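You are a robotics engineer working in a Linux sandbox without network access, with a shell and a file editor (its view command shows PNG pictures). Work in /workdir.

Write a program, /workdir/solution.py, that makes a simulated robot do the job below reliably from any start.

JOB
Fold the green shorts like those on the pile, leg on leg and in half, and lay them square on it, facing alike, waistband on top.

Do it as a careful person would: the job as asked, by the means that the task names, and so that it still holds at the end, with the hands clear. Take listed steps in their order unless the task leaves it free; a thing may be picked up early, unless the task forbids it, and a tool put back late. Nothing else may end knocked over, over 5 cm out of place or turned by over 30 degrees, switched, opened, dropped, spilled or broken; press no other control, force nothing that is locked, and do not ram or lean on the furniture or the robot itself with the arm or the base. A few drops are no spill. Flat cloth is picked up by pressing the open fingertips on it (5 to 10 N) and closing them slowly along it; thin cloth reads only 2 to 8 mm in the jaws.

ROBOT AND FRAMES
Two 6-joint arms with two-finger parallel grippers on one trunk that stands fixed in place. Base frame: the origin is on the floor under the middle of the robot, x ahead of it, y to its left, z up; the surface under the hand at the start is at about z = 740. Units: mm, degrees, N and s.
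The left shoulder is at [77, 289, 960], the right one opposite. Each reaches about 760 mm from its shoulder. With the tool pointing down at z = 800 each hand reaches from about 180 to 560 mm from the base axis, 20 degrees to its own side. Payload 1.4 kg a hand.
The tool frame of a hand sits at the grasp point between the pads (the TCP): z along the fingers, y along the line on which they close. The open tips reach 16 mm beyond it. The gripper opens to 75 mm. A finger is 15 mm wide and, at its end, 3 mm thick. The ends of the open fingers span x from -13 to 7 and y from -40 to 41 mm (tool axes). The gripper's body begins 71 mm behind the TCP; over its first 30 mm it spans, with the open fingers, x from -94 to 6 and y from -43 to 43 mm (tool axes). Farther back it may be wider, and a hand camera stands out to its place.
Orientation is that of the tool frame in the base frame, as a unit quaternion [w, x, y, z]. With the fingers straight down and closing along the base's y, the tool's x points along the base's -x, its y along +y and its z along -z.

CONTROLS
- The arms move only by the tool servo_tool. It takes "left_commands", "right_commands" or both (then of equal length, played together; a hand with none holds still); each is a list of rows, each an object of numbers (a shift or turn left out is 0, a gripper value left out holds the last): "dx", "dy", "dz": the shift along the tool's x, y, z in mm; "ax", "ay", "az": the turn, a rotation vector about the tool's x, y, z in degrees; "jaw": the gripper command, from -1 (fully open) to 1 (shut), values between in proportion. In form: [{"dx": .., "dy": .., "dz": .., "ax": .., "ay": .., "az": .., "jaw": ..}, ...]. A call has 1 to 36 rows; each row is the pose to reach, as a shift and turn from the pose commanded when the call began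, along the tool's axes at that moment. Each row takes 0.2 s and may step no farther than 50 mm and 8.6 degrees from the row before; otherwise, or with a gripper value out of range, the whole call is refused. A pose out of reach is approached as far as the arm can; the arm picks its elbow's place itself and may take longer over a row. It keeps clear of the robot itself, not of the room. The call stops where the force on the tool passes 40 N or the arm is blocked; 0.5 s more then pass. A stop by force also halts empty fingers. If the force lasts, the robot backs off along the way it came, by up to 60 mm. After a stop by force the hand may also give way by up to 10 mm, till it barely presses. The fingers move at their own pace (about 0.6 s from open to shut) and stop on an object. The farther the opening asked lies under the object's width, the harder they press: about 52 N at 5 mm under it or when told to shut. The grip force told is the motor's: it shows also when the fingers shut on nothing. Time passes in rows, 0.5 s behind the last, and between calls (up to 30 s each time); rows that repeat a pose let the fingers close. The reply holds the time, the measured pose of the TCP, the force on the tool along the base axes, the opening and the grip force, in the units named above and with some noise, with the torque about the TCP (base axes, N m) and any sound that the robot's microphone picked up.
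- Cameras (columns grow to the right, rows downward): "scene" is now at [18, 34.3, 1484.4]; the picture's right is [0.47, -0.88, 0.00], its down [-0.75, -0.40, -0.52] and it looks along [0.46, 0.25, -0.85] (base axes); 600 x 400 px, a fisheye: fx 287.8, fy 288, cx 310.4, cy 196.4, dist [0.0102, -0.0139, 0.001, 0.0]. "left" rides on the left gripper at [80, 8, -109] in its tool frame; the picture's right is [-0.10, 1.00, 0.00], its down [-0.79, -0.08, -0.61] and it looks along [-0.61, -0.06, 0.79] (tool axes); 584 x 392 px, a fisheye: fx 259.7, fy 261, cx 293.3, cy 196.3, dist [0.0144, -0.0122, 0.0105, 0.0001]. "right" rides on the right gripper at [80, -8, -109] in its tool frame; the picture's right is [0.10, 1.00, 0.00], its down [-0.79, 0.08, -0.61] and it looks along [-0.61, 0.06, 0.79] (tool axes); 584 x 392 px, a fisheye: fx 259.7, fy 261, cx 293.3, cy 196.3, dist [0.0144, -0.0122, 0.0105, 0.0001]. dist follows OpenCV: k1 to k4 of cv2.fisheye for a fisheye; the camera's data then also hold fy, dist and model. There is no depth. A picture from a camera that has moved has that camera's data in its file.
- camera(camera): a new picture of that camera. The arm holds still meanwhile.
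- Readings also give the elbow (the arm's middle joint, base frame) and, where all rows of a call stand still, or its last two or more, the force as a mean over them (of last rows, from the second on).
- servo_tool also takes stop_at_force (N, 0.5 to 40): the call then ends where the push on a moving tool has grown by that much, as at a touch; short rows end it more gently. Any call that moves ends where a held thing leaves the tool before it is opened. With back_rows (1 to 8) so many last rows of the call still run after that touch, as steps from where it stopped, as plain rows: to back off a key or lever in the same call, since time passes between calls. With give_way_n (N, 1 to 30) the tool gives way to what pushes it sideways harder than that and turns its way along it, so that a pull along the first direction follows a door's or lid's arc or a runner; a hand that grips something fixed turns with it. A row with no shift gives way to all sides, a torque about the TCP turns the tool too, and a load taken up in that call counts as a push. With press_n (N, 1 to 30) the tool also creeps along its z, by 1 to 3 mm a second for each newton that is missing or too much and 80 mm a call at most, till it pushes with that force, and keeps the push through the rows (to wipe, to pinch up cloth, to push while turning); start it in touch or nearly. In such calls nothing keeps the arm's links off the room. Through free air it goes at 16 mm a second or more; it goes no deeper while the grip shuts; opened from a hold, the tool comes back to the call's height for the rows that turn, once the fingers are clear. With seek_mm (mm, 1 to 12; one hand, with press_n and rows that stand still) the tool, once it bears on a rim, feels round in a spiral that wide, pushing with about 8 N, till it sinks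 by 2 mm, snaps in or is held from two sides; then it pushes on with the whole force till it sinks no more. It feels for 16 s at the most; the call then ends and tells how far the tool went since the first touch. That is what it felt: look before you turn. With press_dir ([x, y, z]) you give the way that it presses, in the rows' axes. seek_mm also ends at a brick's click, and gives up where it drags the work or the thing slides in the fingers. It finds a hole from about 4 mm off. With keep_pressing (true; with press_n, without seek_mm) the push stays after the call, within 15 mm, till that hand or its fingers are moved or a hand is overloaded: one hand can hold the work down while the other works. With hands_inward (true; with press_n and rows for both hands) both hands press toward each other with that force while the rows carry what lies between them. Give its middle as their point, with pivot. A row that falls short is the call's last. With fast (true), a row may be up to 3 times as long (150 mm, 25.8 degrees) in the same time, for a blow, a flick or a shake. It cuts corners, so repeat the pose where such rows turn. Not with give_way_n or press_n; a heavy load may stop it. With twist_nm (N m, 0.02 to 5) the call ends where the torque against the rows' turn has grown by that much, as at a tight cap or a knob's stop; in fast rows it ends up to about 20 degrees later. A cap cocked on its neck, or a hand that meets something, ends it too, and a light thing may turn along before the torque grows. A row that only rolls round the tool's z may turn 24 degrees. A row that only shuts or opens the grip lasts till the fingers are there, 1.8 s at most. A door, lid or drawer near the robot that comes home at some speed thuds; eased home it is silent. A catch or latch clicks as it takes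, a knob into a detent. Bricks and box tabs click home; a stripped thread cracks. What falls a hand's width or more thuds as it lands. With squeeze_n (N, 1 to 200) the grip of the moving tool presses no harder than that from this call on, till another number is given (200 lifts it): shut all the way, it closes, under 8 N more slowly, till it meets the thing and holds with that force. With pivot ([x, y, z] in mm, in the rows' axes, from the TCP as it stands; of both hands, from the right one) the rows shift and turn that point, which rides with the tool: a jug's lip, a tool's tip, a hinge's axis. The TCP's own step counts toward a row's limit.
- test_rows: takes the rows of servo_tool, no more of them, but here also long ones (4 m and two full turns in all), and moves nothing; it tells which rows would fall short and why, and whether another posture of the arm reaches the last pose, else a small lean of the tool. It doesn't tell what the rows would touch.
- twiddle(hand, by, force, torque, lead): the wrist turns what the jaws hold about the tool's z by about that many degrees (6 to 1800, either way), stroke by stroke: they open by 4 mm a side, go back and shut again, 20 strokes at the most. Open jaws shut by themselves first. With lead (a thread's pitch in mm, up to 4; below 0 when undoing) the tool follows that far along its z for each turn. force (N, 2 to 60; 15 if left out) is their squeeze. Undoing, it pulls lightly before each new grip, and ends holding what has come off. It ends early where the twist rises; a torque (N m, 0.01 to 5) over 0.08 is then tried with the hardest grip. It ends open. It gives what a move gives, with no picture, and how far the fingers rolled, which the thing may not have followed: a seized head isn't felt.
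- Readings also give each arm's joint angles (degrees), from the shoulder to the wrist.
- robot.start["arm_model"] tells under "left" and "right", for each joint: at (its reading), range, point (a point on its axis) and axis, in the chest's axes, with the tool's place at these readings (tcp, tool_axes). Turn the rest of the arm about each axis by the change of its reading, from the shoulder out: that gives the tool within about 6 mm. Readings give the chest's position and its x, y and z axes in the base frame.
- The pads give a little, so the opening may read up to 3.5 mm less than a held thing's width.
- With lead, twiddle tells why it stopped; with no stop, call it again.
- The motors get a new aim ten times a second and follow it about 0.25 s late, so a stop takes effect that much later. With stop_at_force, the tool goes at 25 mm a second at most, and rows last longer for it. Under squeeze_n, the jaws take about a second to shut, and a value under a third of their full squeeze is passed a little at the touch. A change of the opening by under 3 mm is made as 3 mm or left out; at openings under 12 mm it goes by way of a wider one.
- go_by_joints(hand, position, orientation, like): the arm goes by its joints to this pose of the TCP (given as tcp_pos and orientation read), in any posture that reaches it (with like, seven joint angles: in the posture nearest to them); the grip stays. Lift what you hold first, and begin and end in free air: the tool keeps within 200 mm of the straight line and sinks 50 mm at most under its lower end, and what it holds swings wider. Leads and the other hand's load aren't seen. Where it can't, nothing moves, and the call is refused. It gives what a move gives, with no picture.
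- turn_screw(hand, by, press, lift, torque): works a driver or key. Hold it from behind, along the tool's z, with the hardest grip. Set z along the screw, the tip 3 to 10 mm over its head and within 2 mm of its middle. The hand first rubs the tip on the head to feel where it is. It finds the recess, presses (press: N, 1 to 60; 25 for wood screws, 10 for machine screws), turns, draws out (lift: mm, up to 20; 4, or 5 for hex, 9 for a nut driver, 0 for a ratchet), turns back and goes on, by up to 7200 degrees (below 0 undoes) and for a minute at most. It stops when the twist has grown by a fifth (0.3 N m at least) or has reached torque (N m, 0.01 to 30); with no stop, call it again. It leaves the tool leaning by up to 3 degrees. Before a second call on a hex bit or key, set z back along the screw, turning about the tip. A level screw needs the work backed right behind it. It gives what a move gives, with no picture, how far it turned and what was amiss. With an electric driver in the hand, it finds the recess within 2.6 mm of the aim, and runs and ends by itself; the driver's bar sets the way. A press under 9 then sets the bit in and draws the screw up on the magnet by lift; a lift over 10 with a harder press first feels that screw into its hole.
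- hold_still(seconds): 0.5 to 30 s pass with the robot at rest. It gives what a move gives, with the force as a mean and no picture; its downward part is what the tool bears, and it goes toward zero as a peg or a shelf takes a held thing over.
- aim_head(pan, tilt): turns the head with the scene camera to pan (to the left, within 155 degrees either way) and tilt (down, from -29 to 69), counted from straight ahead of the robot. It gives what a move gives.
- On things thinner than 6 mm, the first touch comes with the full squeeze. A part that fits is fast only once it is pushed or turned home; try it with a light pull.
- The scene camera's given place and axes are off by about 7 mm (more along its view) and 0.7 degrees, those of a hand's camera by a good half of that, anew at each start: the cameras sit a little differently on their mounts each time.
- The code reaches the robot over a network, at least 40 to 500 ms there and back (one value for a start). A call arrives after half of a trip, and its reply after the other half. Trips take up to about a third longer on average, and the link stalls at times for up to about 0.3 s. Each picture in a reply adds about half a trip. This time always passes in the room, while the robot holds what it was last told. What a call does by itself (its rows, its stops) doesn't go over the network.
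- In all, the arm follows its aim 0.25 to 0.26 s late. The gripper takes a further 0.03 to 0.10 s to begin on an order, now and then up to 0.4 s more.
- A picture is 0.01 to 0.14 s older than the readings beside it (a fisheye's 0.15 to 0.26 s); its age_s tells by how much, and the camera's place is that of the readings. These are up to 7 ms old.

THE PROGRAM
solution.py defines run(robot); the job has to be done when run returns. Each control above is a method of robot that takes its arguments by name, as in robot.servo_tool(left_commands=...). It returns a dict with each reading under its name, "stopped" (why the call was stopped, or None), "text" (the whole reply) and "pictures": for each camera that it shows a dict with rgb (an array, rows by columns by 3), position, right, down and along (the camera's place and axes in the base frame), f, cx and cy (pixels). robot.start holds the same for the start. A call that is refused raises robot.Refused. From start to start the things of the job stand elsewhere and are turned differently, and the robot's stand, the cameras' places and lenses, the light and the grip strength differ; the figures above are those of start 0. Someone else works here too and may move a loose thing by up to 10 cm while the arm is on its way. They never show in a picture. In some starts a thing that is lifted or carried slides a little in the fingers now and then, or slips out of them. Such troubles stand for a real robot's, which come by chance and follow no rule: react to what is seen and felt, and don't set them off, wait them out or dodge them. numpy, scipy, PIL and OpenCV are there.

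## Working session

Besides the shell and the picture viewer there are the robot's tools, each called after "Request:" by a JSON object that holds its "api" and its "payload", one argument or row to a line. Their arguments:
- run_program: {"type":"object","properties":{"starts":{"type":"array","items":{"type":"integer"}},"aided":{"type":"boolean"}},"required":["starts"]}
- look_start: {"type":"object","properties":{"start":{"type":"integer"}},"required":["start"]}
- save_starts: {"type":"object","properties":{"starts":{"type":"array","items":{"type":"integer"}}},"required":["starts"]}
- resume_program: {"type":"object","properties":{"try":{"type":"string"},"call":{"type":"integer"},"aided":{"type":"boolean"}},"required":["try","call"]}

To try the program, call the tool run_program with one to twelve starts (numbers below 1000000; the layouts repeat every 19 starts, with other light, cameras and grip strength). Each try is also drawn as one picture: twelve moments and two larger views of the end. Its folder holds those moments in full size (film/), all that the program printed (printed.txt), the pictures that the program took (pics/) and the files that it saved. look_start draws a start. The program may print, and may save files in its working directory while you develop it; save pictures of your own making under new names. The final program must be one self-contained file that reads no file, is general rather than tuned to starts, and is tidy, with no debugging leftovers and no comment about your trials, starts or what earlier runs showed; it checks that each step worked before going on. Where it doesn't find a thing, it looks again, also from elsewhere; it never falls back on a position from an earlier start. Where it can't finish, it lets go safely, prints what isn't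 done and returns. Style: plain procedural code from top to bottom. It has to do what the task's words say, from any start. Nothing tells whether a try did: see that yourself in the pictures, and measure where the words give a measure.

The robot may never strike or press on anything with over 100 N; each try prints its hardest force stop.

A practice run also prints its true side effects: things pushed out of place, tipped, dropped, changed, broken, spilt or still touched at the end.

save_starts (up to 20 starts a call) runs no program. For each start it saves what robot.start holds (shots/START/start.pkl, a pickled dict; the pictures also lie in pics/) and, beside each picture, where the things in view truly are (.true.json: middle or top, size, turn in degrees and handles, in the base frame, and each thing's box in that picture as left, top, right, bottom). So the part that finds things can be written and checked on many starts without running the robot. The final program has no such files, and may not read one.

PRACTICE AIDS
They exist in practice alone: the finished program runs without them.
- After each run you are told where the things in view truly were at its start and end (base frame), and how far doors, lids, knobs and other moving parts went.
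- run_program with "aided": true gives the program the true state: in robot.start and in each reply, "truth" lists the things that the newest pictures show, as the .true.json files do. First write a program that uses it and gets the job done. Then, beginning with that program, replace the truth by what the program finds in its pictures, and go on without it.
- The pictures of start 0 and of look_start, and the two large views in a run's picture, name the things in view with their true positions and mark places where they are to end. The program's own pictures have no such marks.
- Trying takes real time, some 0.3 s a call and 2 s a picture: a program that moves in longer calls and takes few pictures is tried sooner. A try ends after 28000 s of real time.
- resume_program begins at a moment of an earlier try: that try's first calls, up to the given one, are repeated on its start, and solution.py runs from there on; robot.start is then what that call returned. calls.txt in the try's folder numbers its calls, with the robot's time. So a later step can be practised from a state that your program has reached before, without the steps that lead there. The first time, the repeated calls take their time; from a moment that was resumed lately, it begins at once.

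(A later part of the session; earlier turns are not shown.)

Request:
{"api": "resume_program", "payload": {
  "try": "022_start0",
  "call": 37,
  "aided": true
}}

```text
start 0: the program ran to its end; ended at 72 s after 10 calls; force stops 0; side effects: porch shorts is still touched; picture: runs/023_start0/film.png
truly, at the start (base frame, mm): green shorts middle [463.0, 15.0, 743.0], its own corners (two of the hem, then the upper outer ends) [[242.0, 344.0, 746.0], [209.0, -289.0, 746.0], [694.0, -196.0, 747.0], [714.0, 197.0, 751.0]], the middle of its top edge [705.0, 2.0, 742.0], 100% lying open; folded beige shorts middle [399.0, -588.0, 764.0], turned -78.0 degrees; folded blue shorts middle [394.0, -583.0, 748.0], turned -81.0 degrees
truly, at the end (base frame, mm): green shorts middle [440.0, 90.0, 800.0], its own corners (two of the hem, then the upper outer ends) [[206.0, -49.0, 742.0], [228.0, -99.0, 742.0], [680.0, 95.0, 743.0], [629.0, 187.0, 742.0]], the middle of its top edge [661.0, 219.0, 873.0], 32% lying open
   best left [ 625   65 1000] -> [ 22.  50. -10.] 
   best right [ 284  -90 1065] -> [22. 12. 22.] 
move left tip=[618.9  60.4 979.5] lean=49 F=[2.0, -3.1, 1.3] w=3.9 g=51.6 t=64.2  err [ -5.8  -4.3 -20.1] [12s]
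move right tip=[ 290.   -93.9 1056.6] lean=26 F=[0.4, -0.4, -2.3] w=3.9 g=9.2 t=64.2  err [ 5.5 -4.  -8.5] [12s]
  TRUTH k0 {'centre': [437, -31, 901], 'top_z': 1061, 'own_corners': [[184, -134, 812], [203, -172, 811], [649, 26, 789], [615, 98, 800]], 'neck': [664, 85, 973]}
   best left [626 100 977] -> [ 24.  42. -12.] 
   best right [ 283  -52 1032] -> [24.  4. 22.] 
move left tip=[620.   96.5 955.5] lean=42 F=[6.3, -4.2, 1.3] w=3.9 g=51.8 t=66.1  err [ -5.6  -3.4 -21.1] [9s]
move right tip=[ 287.   -53.5 1025.3] lean=23 F=[-1.6, -0.8, -2.8] w=3.9 g=9.0 t=66.1  err [ 3.5 -1.8 -6.8] [9s]
  TRUTH k1 {'centre': [435, 8, 871], 'top_z': 1032, 'own_corners': [[181, -94, 784], [200, -132, 781], [644, 73, 758], [615, 132, 771]], 'neck': [664, 121, 944]}
   best left [628 135 955] -> [ 24.  38. -10.] 
   best right [ 282  -15 1000] -> [24. -3. 24.] 
move left tip=[623.8 129.8 951.7] lean=38 F=[-1.3, -0.7, -2.2] w=3.9 g=51.7 t=67.8  err [-4.2 -4.8 -3.3] [8s]
move right tip=[288.  -17.7 994.1] lean=24 F=[-1.2, -1.3, -2.3] w=3.9 g=9.6 t=67.8  err [ 5.4 -2.8 -5.8] [8s]
  TRUTH k2 {'centre': [445, 44, 853], 'top_z': 1001, 'own_corners': [[199, -56, 750], [220, -100, 747], [664, 113, 758], [634, 165, 771]], 'neck': [668, 155, 946]}
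   best left [625 168 930] -> [ 24.  32. -10.] 
move left tip=[619.1 164.6 918.3] lean=32 F=[-3.1, 0.4, -0.8] w=3.9 g=52.0 t=69.8  err [ -5.5  -3.2 -11.5] [11s]
move right tip=[279.3  18.7 958.9] lean=23 F=[-2.4, -1.9, -3.1] w=3.9 g=9.2 t=69.8  err [ 2.  -1.6 -3.1] [11s]
  TRUTH k3 {'centre': [441, 73, 825], 'top_z': 967, 'own_corners': [[204, -53, 742], [234, -110, 742], [668, 123, 741], [632, 184, 741]], 'neck': [663, 190, 911]}
move left tip=[615.3 196.9 883. ] lean=31 F=[4.2, -0.1, -0.4] w=3.9 g=52.2 t=71.8  err [ -6.1  -2.9 -21.6] [12s]
move right tip=[277.7  54.1 925.5] lean=26 F=[0.1, 0.3, -0.3] w=3.9 g=9.4 t=71.8  err [ 5.2 -1.2  0.5] [12s]
  TRUTH k4 {'centre': [440, 90, 800], 'top_z': 931, 'own_corners': [[206, -49, 742], [228, -99, 742], [680, 95, 743], [629, 187, 742]], 'neck': [661, 219, 873]}
```

```bash
cd /workdir; python3 - <<'E'
import pickle,cv2,numpy as np
log=pickle.load(open('runs/023_start0/log.pkl','rb'))
f=lambda im:cv2.resize(np.clip(im*1.3,0,255).astype(np.uint8),None,fx=2.4,fy=2.4,interpolation=cv2.INTER_CUBIC)
cv2.imwrite('dev/a.png',np.hstack([f(r['pictures']['scene']['rgb'][100:310,230:370,::-1]) for r in log.values()]))
E
```

```text
(no output)
```

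View /workdir/dev/a.png

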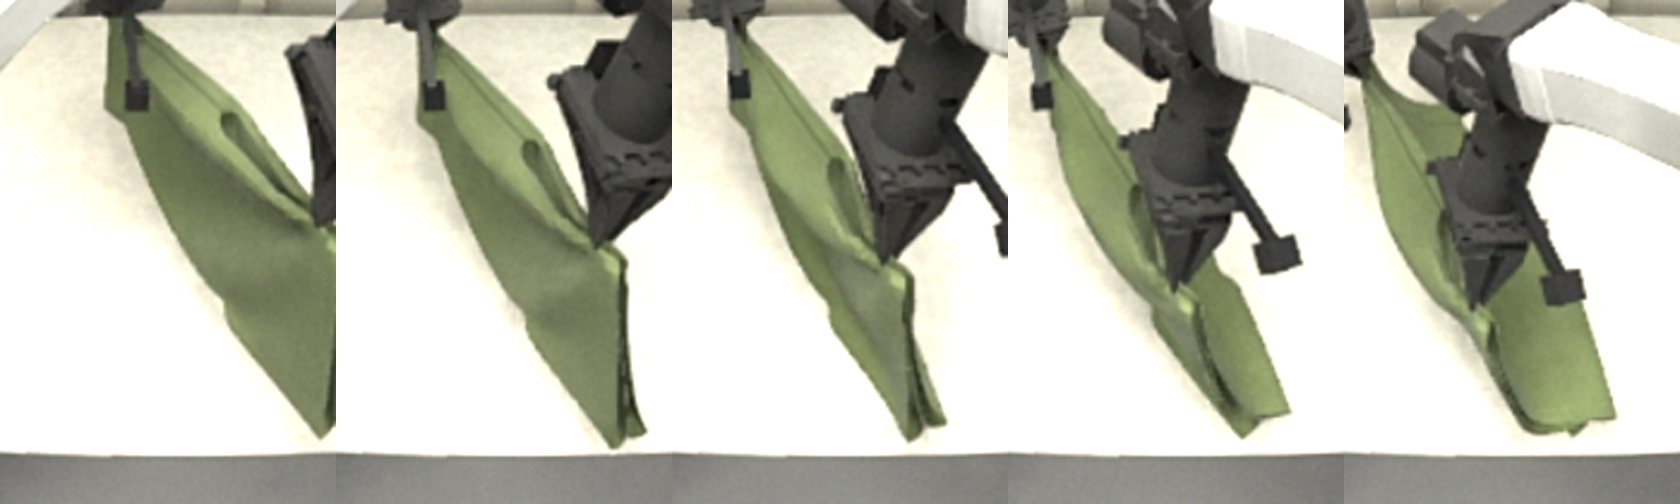

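```bash
cd /workdir && ls dev runs && cat dev/lib0.py dev/lib1.py
```

```text
dev:
a.png
b.png
c.png
e1.py
e10.py
e11.py
e12.py
e13.py
e14.py
e15.py
e2.py
e3.py
e4.py
e5.py
e6.py
e7.py
e8.py
e9.py
kin.py
lib0.py
lib1.py
m_right.png
m_scene.png
mk.py
montage.py
show.py
t.py
top.py
v1.py
v2.py

runs:
002_start1
003_start0
004_start0
005_start0
006_start17
007_start0
008_start1
008_start10
008_start11
008_start12
008_start13
008_start14
008_start2
008_start3
008_start5
008_start7
008_start8
008_start9
009_start0
010_start0
011_start0
012_start0
013_start0
014_start0
015_start0
016_start0
017_start0
018_start0
019_start0
020_start0
021_start0
022_start0
023_start0
import time, pickle
import numpy as np, cv2
from scipy.spatial.transform import Rotation as Rot

BASE = {"left": np.array([60., 300.]), "right": np.array([60., -300.])}
DOWN = np.diag([-1., 1., -1.])

def rot(axis, deg):
    axis = np.asarray(axis, float)
    return Rot.from_rotvec(axis / np.linalg.norm(axis) * np.radians(deg)).as_matrix()

def tool(yaw=0., lean=0., toward=0.):
    """yaw about vertical, then fingers leaning by lean toward the heading `toward`."""
    t = np.radians(toward)
    return rot([np.sin(t), -np.cos(t), 0], lean) @ rot([0, 0, 1], yaw) @ DOWN

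def heading(hand, p):
    d = np.asarray(p)[:2] - BASE[hand]
    return np.degrees(np.arctan2(d[1], d[0]))

def pose(r, hand):
    w, x, y, z = r[hand + "_orientation"]
    return np.array(r[hand + "_tcp_pos"], float), Rot.from_quat([x, y, z, w]).as_matrix()

def quat(R):
    x, y, z, w = Rot.from_matrix(R).as_quat()
    return [float(w), float(x), float(y), float(z)]

def project(pic, P):
    d = np.asarray(P, float) - pic["position"]
    x, y, z = d @ pic["right"], d @ pic["down"], d @ pic["along"]
    r = np.hypot(x, y) + 1e-9
    t = np.arctan2(r, z)
    k = pic["dist"]
    td = t * (1 + k[0] * t**2 + k[1] * t**4 + k[2] * t**6 + k[3] * t**8)
    return np.stack([pic["cx"] + pic["f"] * td * x / r, pic["cy"] + pic["fy"] * td * y / r], -1)

def rays(pic, uv):
    uv = np.asarray(uv, float)
    a, b = (uv[..., 0] - pic["cx"]) / pic["f"], (uv[..., 1] - pic["cy"]) / pic["fy"]
    td = np.hypot(a, b) + 1e-9
    t = td.copy(); k = pic["dist"]
    for _ in range(8):
        t = td / (1 + k[0] * t**2 + k[1] * t**4 + k[2] * t**6 + k[3] * t**8)
    s = np.sin(t) / td
    return (a * s)[..., None] * pic["right"] + (b * s)[..., None] * pic["down"] + np.cos(t)[..., None] * pic["along"]

def on_plane(pic, uv, z):
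    d = rays(pic, uv)
    return pic["position"] + d * ((z - pic["position"][2]) / d[..., 2])[..., None]

def top_view(pic, z, x0=50, x1=950, y0=-900, y1=600, res=2.):
    X, Y = np.meshgrid(np.arange(x1, x0, -res), np.arange(y1, y0, -res), indexing="ij")
    uv = project(pic, np.stack([X, Y, np.full_like(X, z)], -1)).astype(np.float32)
    return cv2.remap(pic["rgb"], uv[..., 0], uv[..., 1], cv2.INTER_CUBIC)

UP = np.array([0., 0., 1.])
TABLE = 740.
HANDS = ("left", "right")
LIMITS = np.array([[-148, 173], [-88, 118], [16, 175], [-88, 88], [2, 178], [-118, 118]], float)
STIFF = np.array([80, 80, 80, 10, 10, 10]) * 1000.

def arm(hand, p, R):
    """joint angles, points on the axes, axes"""
    W = np.asarray(p, float) - 166.3 * R[:, 2] - 44 * R[:, 0]
    az = np.arctan2(W[1] - BASE[hand][1], W[0] - BASE[hand][0])
    u, v = np.array([np.cos(az), np.sin(az), 0]), np.array([-np.sin(az), np.cos(az), 0])
    z = R[:, 2]
    lean = np.arctan2(z @ u, -z[2])
    d = np.sin(lean) * u - np.cos(lean) * UP
    J = W - 74 * d
    rho, h = (J[:2] - BASE[hand]) @ u[:2] - 20, J[2] - 960
    L = np.hypot(rho, h)
    if L > 516 or L < 40:
        return None
    q2 = 90 - np.degrees(np.arctan2(h, rho) + np.arccos(np.clip((264**2 + L**2 - 252.24**2) / (2 * 264 * L), -1, 1)))
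    q3 = 193.76 - np.degrees(np.arccos(np.clip((264**2 + 252.24**2 - L**2) / (2 * 264 * 252.24), -1, 1)))
    q4 = 180 - np.degrees(lean) - q2 - q3
    q5 = 90 + np.degrees(np.arcsin(np.clip(z @ v, -1, 1)))
    x0 = np.cross(v, d)
    q6 = -np.degrees(np.arctan2(R[:, 0] @ np.cross(z, x0), R[:, 0] @ x0))
    foot = np.array([*BASE[hand], 960.])
    sh = foot + 20 * u
    el = sh + 264 * (np.sin(np.radians(q2)) * u + np.cos(np.radians(q2)) * UP)
    return (np.array([np.degrees(az) * (-1 if hand == "left" else 1), q2, q3, q4, q5, q6]),
            np.array([foot, sh, el, J, W, W]), np.array([UP, v, v, v, x0, z]))

def ik(hand, p, R):
    a = arm(hand, p, R)
    return None if a is None else a[0]

def margin(hand, p, R):
    q = ik(hand, p, R)
    return -99 if q is None else float(np.minimum(q - LIMITS[:, 0], LIMITS[:, 1] - q).min())

def at_tip(tip, R):
    return np.asarray(tip, float) - 16 * R[:, 2], R

def loaded(hand, pR, force):
    """command that makes the tips at pose pR push with `force`"""
    p, R = pR
    _, pts, ax = arm(hand, p, R)
    give = np.einsum("ij,ij->i", ax, np.cross(p + 16 * R[:, 2] - pts, force)) / STIFF
    return p + give @ np.cross(ax, p - pts), Rot.from_rotvec(give @ ax).as_matrix() @ R

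def easy(hand, tip, yaw, toward=None, least=0):
    toward = heading(hand, tip) if toward is None else toward
    for lean in range(least, 100, 2):
        x = at_tip(tip, tool(yaw, lean, toward))
        q = ik(hand, *x)
        if q is not None and margin(hand, *x) > 5 and q[2] > 40:
            return x
    print("  !! no lean for", hand, tip, yaw)
    return at_tip(tip, tool(yaw, 45, toward))

def unit(deg):
    return np.array([np.cos(np.radians(deg)), np.sin(np.radians(deg)), 0.])

S = {"aim": {}}
LOG = {}

def note(r):
    S["r"] = r
    return r

def tip_of(hand):
    p, R = pose(S["r"], hand)
    return p + 16 * R[:, 2]

def brief(r, hand):
    p, R = pose(r, hand)
    return f"{hand} tip={(p + 16 * R[:, 2]).round(1)} lean={np.degrees(np.arccos(-R[2,2])):.0f} F={r[hand+'_force']} w={r[hand+'_width']} g={r[hand+'_grip_force']} t={r['clock']} {r['stopped'] or ''}"

def snap(name, *cams):
    for cam in cams:
        r = S["robot"].camera(camera=cam)
        r["reading"] = {k: v for k, v in S["r"].items() if k not in ("pictures", "text")}
        LOG[name + "_" + cam] = r
        for t in r.get("truth", []):
            S["truth"][t["name"]] = t
            if t["name"].startswith("green") and cam == cams[0]:
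                print("  TRUTH", name, {k: np.array(v).astype(int).tolist() for k, v in t.items() if k in ("own_corners", "neck", "top_z", "centre")})
    pickle.dump(LOG, open("log.pkl", "wb"))
    return r

def move(step=30., turn=7., jaw=None, rows_min=1, **k):
    """k: left=[(p, R), ...], right=[...], other options of servo_tool. jaw: width or (from, to)"""
    ways = {h: k.pop(h) for h in HANDS if h in k}
    ways = {h: [S["aim"][h]] + [(np.asarray(p, float), R) for p, R in w] for h, w in ways.items()}
    dense = {h: [] for h in ways}
    for i in range(len(next(iter(ways.values()))) - 1):
        n = rows_min
        for w in ways.values():
            n = max(n, int(np.ceil(np.linalg.norm(w[i + 1][0] - w[i][0]) / step)),
                    int(np.ceil(np.degrees(Rot.from_matrix(w[i][1].T @ w[i + 1][1]).magnitude()) / turn)))
        for h, w in ways.items():
            rv = Rot.from_matrix(w[i][1].T @ w[i + 1][1]).as_rotvec()
            dense[h] += [(w[i][0] + (w[i + 1][0] - w[i][0]) * f, w[i][1] @ Rot.from_rotvec(rv * f).as_matrix()) for f in np.arange(1, n + 1) / n]
    for h in dense:
        m = [margin(h, *x) for x in dense[h]]
        if min(m) < 0:
            print("  !! out of reach", h, np.round(m))
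    N = len(next(iter(dense.values())))
    gaps = [gap(*[dense[h][i] if h in dense else S["aim"][h] for h in HANDS]) for i in range(N)]
    if min(gaps) < 135:
        print("  !! gap", gaps)
    jaws = None if jaw is None else np.linspace(*jaw, N + 1)[1:] if isinstance(jaw, tuple) else np.full(N, jaw)
    for a in range(0, N, 36):
        cmds = {}
        for h in ways:
            p0, R0 = S["aim"][h]
            rows = []
            for i, (p, R) in enumerate(dense[h][a:a + 36]):
                d = R0.T @ (p - p0); rv = Rot.from_matrix(R0.T @ R).as_rotvec(degrees=True)
                row = dict(zip(("dx", "dy", "dz", "ax", "ay", "az"), map(float, [*d, *rv])))
                if jaw is not None:
                    row["jaw"] = jaw_of(jaws[a + i])
                rows.append(row)
            cmds[h + "_commands"] = rows
            S["aim"][h] = dense[h][a:a + 36][-1]
        t = time.time()
        r = note(S["robot"].servo_tool(**cmds, **k))
        for h in ways:
            print("move", brief(r, h), "err", (pose(r, h)[0] - S["aim"][h][0]).round(1), f"[{time.time()-t:.0f}s]")
        if any(w in r["text"] for w in ("short", "near", "reach", "meet")):
            print("  TEXT", r["text"][:400])
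        if r["stopped"]:
            for h in ways:
                S["aim"][h] = pose(r, h)
            break
    S.setdefault("aims", {})[r["clock"]] = dict(S["aim"])
    pickle.dump(S["aims"], open("aims.pkl", "wb"))
    return r

def go(hand, p, R, **k):
    r = note(S["robot"].go_by_joints(hand=hand, position=[float(v) for v in p], orientation=quat(R), **k))
    S["aim"][hand] = (np.asarray(p, float), R)
    print("go", brief(r, hand))
    return r

def jaw_of(width):
    return float(np.clip(1 - 2 * width / 75, -1, 1))

def begin(robot):
    S["robot"] = robot
    note(robot.start)
    S["truth"] = {t["name"]: t for t in robot.start.get("truth", [])}
    np.set_printoptions(suppress=True, precision=1)
    if robot.start.get("clock", 0) == 0:
        for h in HANDS:
            S["aim"][h] = (pose(robot.start, h)[0] + 6 * UP, DOWN)
    else:
        S["aim"] = {h: (np.array(p), np.array(R)) for h, (p, R) in AIM.items()}

def raised(x, dz):
    return x[0] + dz * UP, x[1]

def park():
    move(left=[at_tip((330, 330, 940), tool(5)), at_tip((220, 540, 950), tool(55))],
         right=[at_tip((330, -330, 940), tool(-5)), at_tip((180, -540, 950), tool(-60))], step=48, turn=8)

def true_pose():
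    c = np.array(S["truth"]["green shorts"]["own_corners"]); c[:, 2] = TABLE
    hem, waist = (c[0] + c[1]) / 2, (c[2] + c[3]) / 2
    th = np.degrees(np.arctan2(*(waist - hem)[1::-1]))
    return hem + 207 * unit(th), th, c

def slide(K0, th0, K1, th1, spots, force=5):
    def at(f, F=0, dz=0):
        K, th = K0 + (K1 - K0) * f, th0 + (th1 - th0) * f
        out = {}
        for h, (a, l) in spots.items():
            tip = K + a * unit(th) + l * unit(th + 90)
            out[h] = raised(loaded(h, easy(h, tip + 2 * UP, th), -F * UP), dz)
        return out
    move(**{h: [x] for h, x in at(0, 0, 35).items()}, step=45, jaw=0)
    w = [at(f, force) for f in np.linspace(0, 1, 4)]
    move(**{h: [w[0][h]] + [x[h] for x in w] + [w[-1][h], at(1)[h], at(1, 0, 50)[h]] for h in spots}, step=25)

def pinch(spec, width=40, force=7, name="pinch"):
    """spec: hand -> (tip, yaw, shift during closing)"""
    x = {h: easy(h, t + 2 * UP, yaw, yaw) for h, (t, yaw, s) in spec.items()}
    move(**{h: [raised(x[h], 30)] for h in x}, step=45, jaw=width)
    move(**{h: [loaded(h, x[h], -force * UP)] for h in x}, step=15)
    snap(name + "0", *x)
    x = {h: (x[h][0] + spec[h][2], x[h][1]) for h in x}
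    move(**{h: [loaded(h, x[h], -force * UP)] for h in x}, rows_min=5, jaw=(width, 0))
    snap(name + "1", *x)
    return x

def rolled(hand, tip, roll, least=0):
    h = heading(hand, tip)
    for lean in range(least, 100, 2):
        x = at_tip(tip, tool(h, lean, h) @ rot([0, 0, 1], roll))
        q = ik(hand, *x)
        if q is not None and margin(hand, *x) > 3 and q[2] > 30:
            return x
    print("  !! no lean for", hand, tip, roll)
    return x

def own(K, th, a, l, z=0):
    return K + a * unit(th) + l * unit(th + 90) + z * UP

def drag(paths, force=5, step=25, hover=35):
    """paths: hand -> list of (tip, yaw)"""
    x = {h: [best(h, t + 2 * UP, yaw, free=(40, 45, 20)) for t, yaw in p] for h, p in paths.items()}
    move(**{h: [raised(x[h][0], hover)] for h in x}, step=45, jaw=0)
    w = {h: [loaded(h, q, -force * UP) for q in x[h]] for h in x}
    move(**{h: [w[h][0]] + w[h] + [w[h][-1], x[h][-1], raised(x[h][-1], 50)] for h in x}, step=step)

def shut(*hands):
    move(**{h: [S["aim"][h]] for h in hands}, jaw=0)

def feel(h):
    r = S["r"]; p, R = pose(r, h)
    m = float(R[:, 0] @ np.array(r[h + "_moment"]))
    print("   Mx %.2f" % m, "F", r[h + "_force"], "ytilt %.1f" % np.degrees(np.arcsin(R[2, 1])), "z %.1f" % tip_of(h)[2])
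    return m, r[h + "_force"][2]

def press(spec, width, force=9):
    """spec: hand -> (tip, R). Presses both fingertips on the cloth, levelled. Returns hand -> (tip, R)"""
    spec = dict(spec)
    for i in range(5):
        move(**{h: [loaded(h, at_tip(t, R), -force * UP)] for h, (t, R) in spec.items()}, step=15, jaw=width)
        done = True
        for h, (t, R) in spec.items():
            m, f = feel(h)
            share = np.clip(m / (max(f, 4) * width / 2000), -1, 1)
            if abs(share) > 0.5:
                done = False
                spec[h] = (t, R @ rot([1, 0, 0], share * 3.5 / (1 + 0.4 * i)))
        if done:
            break
    return spec

def close(spec, width, force=9):
    move(**{h: [S["aim"][h]] for h in spec}, jaw=0, squeeze_n=45)

def reach(hand, tip, yaw, toward=None, least=0):
    p, R = easy(hand, tip, yaw, yaw if toward is None else toward, least)
    return p, R

def joints(hand, p, R):
    """vectorised joint angles (n, 6); nan where out of reach"""
    z, x = R[..., 2], R[..., 0]
    W = p - 166.3 * z - 44 * x
    az = np.arctan2(W[:, 1] - BASE[hand][1], W[:, 0] - BASE[hand][0])
    u = np.stack([np.cos(az), np.sin(az), 0 * az], 1)
    v = np.cross(UP, u)
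    lean = np.arctan2((z * u).sum(1), -z[:, 2])
    d = np.sin(lean)[:, None] * u - np.cos(lean)[:, None] * UP
    J = W - 74 * d
    rho, h = ((J[:, :2] - BASE[hand]) * u[:, :2]).sum(1) - 20, J[:, 2] - 960
    L = np.hypot(rho, h)
    with np.errstate(invalid="ignore"):
        q2 = 90 - np.degrees(np.arctan2(h, rho) + np.arccos((264**2 + L**2 - 252.24**2) / (2 * 264 * L)))
        q3 = 193.76 - np.degrees(np.arccos((264**2 + 252.24**2 - L**2) / (2 * 264 * 252.24)))
    x0 = np.cross(v, d)
    q6 = -np.degrees(np.arctan2((x * np.cross(z, x0)).sum(1), (x * x0).sum(1)))
    return np.stack([np.degrees(az) * (-1 if hand == "left" else 1), q2, q3, 180 - np.degrees(lean) - q2 - q3,
                     90 + np.degrees(np.arcsin(np.clip((z * v).sum(1), -1, 1))), q6], 1)

SAFE = np.array([[-140, 165], [-80, 112], [36, 168], [-82, 82], [20, 160], [-112, 112]], float)

def best(hand, tip, yaw, lean=0., side=0., free=(25, 60, 30), quiet=False):
    """the reachable pose with the tips at `tip` that departs least from yaw, lean and side; free: the most for each"""
    g = np.stack(np.meshgrid(*[np.linspace(-f, f, 2 * int(f / 2.5) + 1) for f in free], indexing="ij"), -1).reshape(-1, 3)
    e = g + [yaw, lean, side]
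    R = Rot.from_euler("ZYX", e * [1, -1, 1], degrees=True).as_matrix() @ DOWN
    p = np.asarray(tip, float) - 16 * R[..., 2]
    q = joints(hand, p, R)
    short = np.nan_to_num(np.maximum(SAFE[:, 0] - q, q - SAFE[:, 1]), nan=300).clip(0).sum(1)
    for part, room in (((80, 0, -109), 50), ((-44, 0, -100), 70), ((-44, 0, -170), 60)):
        c = p + R @ np.array(part, float)
        short += (room - np.linalg.norm(np.stack([c[:, 0] - 150, abs(c[:, 1]) - 415, abs(c[:, 2] - 862) - 33], 1).clip(0), axis=1)).clip(0)
    short += (TABLE + 38 - (p + R @ np.array([80, 0, -109.]))[:, 2]).clip(0)
    i = np.argmin(short * 10 + ((g / np.maximum(free, 1)) ** 2).sum(1))
    if not quiet and (short[i] > 0 or abs(g[i]).max() > 0):
        print("   best", hand, np.round(tip), "->", e[i].round(), "SHORT %.0f" % short[i] if short[i] else "")
    return p[i], R[i]

def gap(L, R):
    def pts(h, x):
        P = arm(h, *x)[1]
        ch = [P[1], P[2], P[3], P[4], P[4] + 100 * x[1][:, 2]]
        return np.vstack([np.linspace(a, b, 12) for a, b in zip(ch, ch[1:])])
    try:
        return np.linalg.norm(pts("left", L)[:, None] - pts("right", R)[None], axis=2).min().round()
    except TypeError:
        return -1

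def pinch2(spec, width, name=None, force=9):
    """spec: hand -> (tip, yaw)"""
    x = {h: best(h, t + 2 * UP, yaw, free=(12, 50, 0)) for h, (t, yaw) in spec.items()}
    move(**{h: [raised(x[h], 30)] for h in x}, step=45, jaw=width)
    spec = press({h: (p + 16 * R[:, 2], R) for h, (p, R) in x.items()}, width, force)
    if name: snap(name + "0", *spec)
    close(spec, width)
    if name: snap(name + "1", *spec)
    move(**{h: [at_tip(*spec[h])] for h in spec})
    return spec

def both(*ks, leans=(30, -8), **kw):
    """ks: (left tip, right tip, yaw, left side, right side)"""
    move(left=[best("left", l, th, leans[0], sl) for l, r, th, sl, sr in ks], right=[best("right", r, th, leans[1], sr) for l, r, th, sl, sr in ks], **kw)
```

```bash
cd /workdir && cat dev/mk.py dev/show.py dev/top.py; for e in e7 e9 e14 e15; do echo "#### $e"; cat dev/$e.py; done
```

```text
# mk.py EXP [RUN CALL]: builds solution.py; with RUN and CALL, embeds the commanded poses at that call
import sys,glob,pickle,re
src=open('dev/lib0.py').read()+open('dev/lib1.py').read()
if len(sys.argv)>2:
    run=sorted(glob.glob(f'runs/{sys.argv[2]}*'))[0]
    t=[float(l.split()[1]) for l in open(run+'/calls.txt') if l.split()[0]==sys.argv[3]][0]
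    aims=pickle.load(open(run+'/aims.pkl','rb'))
    k=max(c for c in aims if c<=t+0.11)
    print('aim of', k, 'for', t, run)
    src+='\nAIM = '+repr({h:(p.tolist(),R.tolist()) for h,(p,R) in aims[k].items()})+'\n'
open('solution.py','w').write(src+open(f'dev/{sys.argv[1]}.py').read())
import sys,glob,pickle,os,numpy as np,cv2
# usage: show.py RUN [cols] [scale] [filter]
run=sorted(glob.glob(f'runs/{int(sys.argv[1]):03d}_*'))[0]
cols=int(sys.argv[2]) if len(sys.argv)>2 else 3
sc=float(sys.argv[3]) if len(sys.argv)>3 else 1
flt=sys.argv[4].split(',') if len(sys.argv)>4 else ['']
log=pickle.load(open(run+'/log.pkl','rb'))
ims=[]
for k,r in log.items():
    if not any(f in k for f in flt): continue
    for c,p in r['pictures'].items():
        im=cv2.resize(p['rgb'][...,::-1],(int(600*sc),int(400*sc)),interpolation=cv2.INTER_AREA if sc<1 else cv2.INTER_CUBIC)
        cv2.putText(im,k,(5,18),0,0.55,(0,255,255),2); ims.append(im)
while len(ims)%cols: ims.append(np.zeros_like(ims[0]))
cv2.imwrite('dev/a.png',np.vstack([np.hstack(ims[i:i+cols]) for i in range(0,len(ims),cols)]))
import sys,glob,pickle
exec(open('dev/lib0.py').read())
# usage: top.py RUN keys [y0 y1 res]
run=sorted(glob.glob(f'runs/{sys.argv[1].zfill(3)}*'))[0]
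log=pickle.load(open(run+'/log.pkl','rb'))
y0,y1,res=map(float,sys.argv[3:6]) if len(sys.argv)>3 else (-900,400,1.6)
ims=[]
for k in sys.argv[2].split(','):
    im=top_view(log[k+'_scene']['pictures']['scene'],755,120,760,y0,y1,res)[...,::-1].copy()
    cv2.putText(im,k,(5,18),0,0.55,(0,255,255),2); ims.append(im)
n=max(1,min(len(ims),1700//ims[0].shape[1]))
while len(ims)%n: ims.append(0*ims[0])
cv2.imwrite('dev/b.png',np.vstack([np.hstack(ims[i:i+n]) for i in range(0,len(ims),n)]))
#### e7

def run(robot):
    begin(robot)
    K, th = np.array([425.4, 30.9, 740.]), -2.1
    move(right=[at_tip((290, -80, 840), tool(20))], left=[at_tip((290, 300, 860), tool(0))], step=45)
    drag({"left": [(own(K, th, -140, 170), 0), (own(K, th, -143, 125), 0)], "right": [(own(K, th, -140, -170), 0), (own(K, th, -143, -125), 0)]})
    move(left=[at_tip((330, 400, 880), tool(20))], right=[at_tip((300, -250, 880), tool(0))], step=45)
    snap("closed", "scene")
    K, th, c = true_pose()
    x = pinch({"right": (own(K, th, -160, 0), 0, 0 * UP)}, width=72, name="hem")["right"]
    shut("right")
    move(right=[x, raised(x, 80)])
    snap("up", "scene", "right")
#### e9

def run(robot):
    begin(robot)
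    K, th, c = true_pose()
    tip = own(K, th, -155, 3, 2)
    R = tool(0, 14, 180)
    move(right=[raised(at_tip(tip, R), 30)], step=45, jaw=72)
    spec = press({"right": (tip, R)}, 72)
    snap("hem0", "right")
    close(spec, 72)
    snap("hem1", "right")
    x = at_tip(*spec["right"])
    move(right=[x, raised(x, 80)])
    snap("up", "scene", "right")
#### e14

def run(robot):
    begin(robot)
    move(left=[best("left", (520, 300, 860), 0, 20)], right=[best("right", (255, 36, 785), 0, -5, 38)], step=45)
    spec = pinch2({"left": (np.array([632, 27, 740.]), 0)}, 50, "w")
    both(((630, 25, 800), (255, 30, 830), 0, 0, 38), ((625, 25, 900), (250, -10, 930), 5, 0, 35), ((615, 10, 990), (245, -75, 1035), 12, 0, 25), step=35)
    snap("hang", "scene", "left", "right")
    both(((615, 60, 930), (245, -10, 965), 10, 0, 25), ((618, 150, 840), (243, 105, 860), 6, -10, 25), ((620, 235, 765), (242, 215, 765), 2, -25, 15), step=25)
    snap("laid", "scene", "left", "right")
    move(left=[S["aim"]["left"]], right=[S["aim"]["right"]], jaw=36)
    both(((620, 272, 765), (242, 250, 765), 2, -25, 15), ((620, 272, 830), (242, 240, 830), 2, -10, 20), step=25)
    move(left=[best("left", (300, 450, 900), 30)], right=[best("right", (280, -400, 900), -20)], step=48)
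    snap("d", "scene")
#### e15

def run(robot):
    begin(robot)
    ks = [((625, 65, 1000), (284, -90, 1065), 25, -5, 20), ((626, 100, 977), (283, -52, 1032), 24, -10, 22), ((628, 135, 955), (282, -15, 1000), 24, -10, 22), ((625, 168, 930), (277, 20, 962), 24, -10, 22), ((622, 200, 905), (272, 55, 925), 22, -15, 25)]
    for i, k in enumerate(ks):
        both(k, step=25)
        snap("k%d" % i, "scene")
```

View /workdir/start0/pics/000_scene.png

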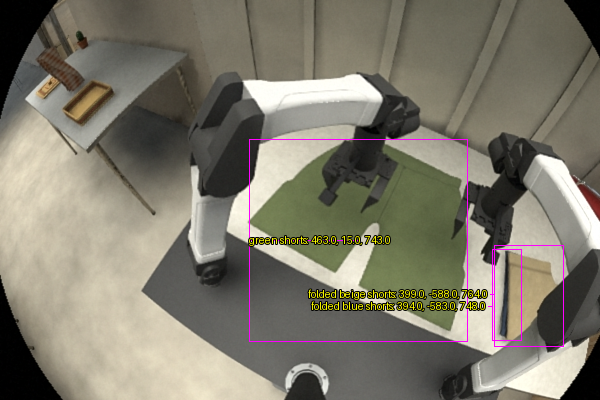

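```bash
cd /workdir && ls runs/022_start0 runs/008_start1; cat runs/022_start0/calls.txt | cut -c1-150; python3 -c "
import pickle
l=pickle.load(open('runs/022_start0/log.pkl','rb')); print(list(l))
l=pickle.load(open('runs/003_start0/log.pkl','rb')); print(list(l))
s=pickle.load(open('shots/0/start.pkl','rb')); print(s.keys())
"; cat shots/0/pics/*scene.true.json
```

```text
runs/008_start1:
calls.txt
film
film.png
log.pkl
pics
printed.txt
solution.py

runs/022_start0:
aims.pkl
calls.txt
film
film.png
log.pkl
pics
printed.txt
solution.py
1 1.5 s aim_head
2 3.5 s servo_tool
3 6.2 s servo_tool
4 9.8 s servo_tool
5 10.2 s camera
6 13.3 s servo_tool
7 14.6 s servo_tool
8 17.4 s servo_tool
9 19.4 s servo_tool
10 19.7 s camera
11 22.0 s servo_tool
12 23.6 s servo_tool
13 24.6 s servo_tool
14 25.7 s servo_tool
15 26.0 s camera
16 38.5 s servo_tool
17 39.5 s servo_tool
18 39.8 s camera
19 41.5 s servo_tool
20 41.8 s camera
21 42.2 s camera
22 44.2 s servo_tool
23 46.4 s servo_tool
24 48.8 s servo_tool
25 49.8 s servo_tool
26 50.8 s servo_tool
27 51.0 s camera
28 53.5 s servo_tool
29 53.8 s camera
30 55.3 s servo_tool
31 58.5 s servo_tool
32 58.8 s camera
33 59.2 s camera
34 59.6 s camera
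35 61.6 s servo_tool
36 61.9 s camera
37 62.3 s camera
38 68.5 s servo_tool
39 69.7 s servo_tool
40 71.7 s servo_tool
41 74.8 s servo_tool
42 75.1 s camera
['hang_scene', 'hang_right', 'd_scene']
['pile1', 'pile2', 'pile3', 's1', 's2', 's3']
dict_keys(['stopped', 'text', 'clock', 'left_tcp_pos', 'left_orientation', 'left_force', 'left_moment', 'left_width', 'left_grip_force', 'left_joint angles', 'left_elbow', 'right_tcp_pos', 'right_orientation', 'right_force', 'right_moment', 'right_width', 'right_grip_force', 'right_joint angles', 'right_elbow', 'chest position', 'chest axes', 'head pan, tilt', 'pictures', 'arm_model'])
{"time_s": 0.0, "things": [{"name": "green shorts", "centre": [463.0, 15.0, 743.0], "corners": [[209.0, -289.0, 746.0], [694.0, -196.0, 747.0], [714.0, 197.0, 751.0], [242.0, 344.0, 746.0]], "top_z": 758.0, "own_corners": [[242.0, 344.0, 746.0], [209.0, -289.0, 746.0], [694.0, -196.0, 747.0], [714.0, 197.0, 751.0]], "lies_open": 1.0, "neck": [705.0, 2.0, 742.0], "box": [249, 139, 467, 341]}, {"name": "folded beige shorts", "centre": [399.0, -588.0, 764.0], "size": [317.0, 278.0, 16.0], "yaw": -78.0, "tilt": 0, "foot_top_z": [756.0, 772.0], "box": [494, 245, 563, 346]}, {"name": "folded blue shorts", "centre": [394.0, -583.0, 748.0], "size": [317.0, 278.0, 16.0], "yaw": -81.0, "tilt": 0, "foot_top_z": [737.0, 758.0], "box": [492, 249, 521, 340]}]}
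```

```bash
cd /workdir && python3 dev/show.py 23 3 1
```

```text
(no output)
```

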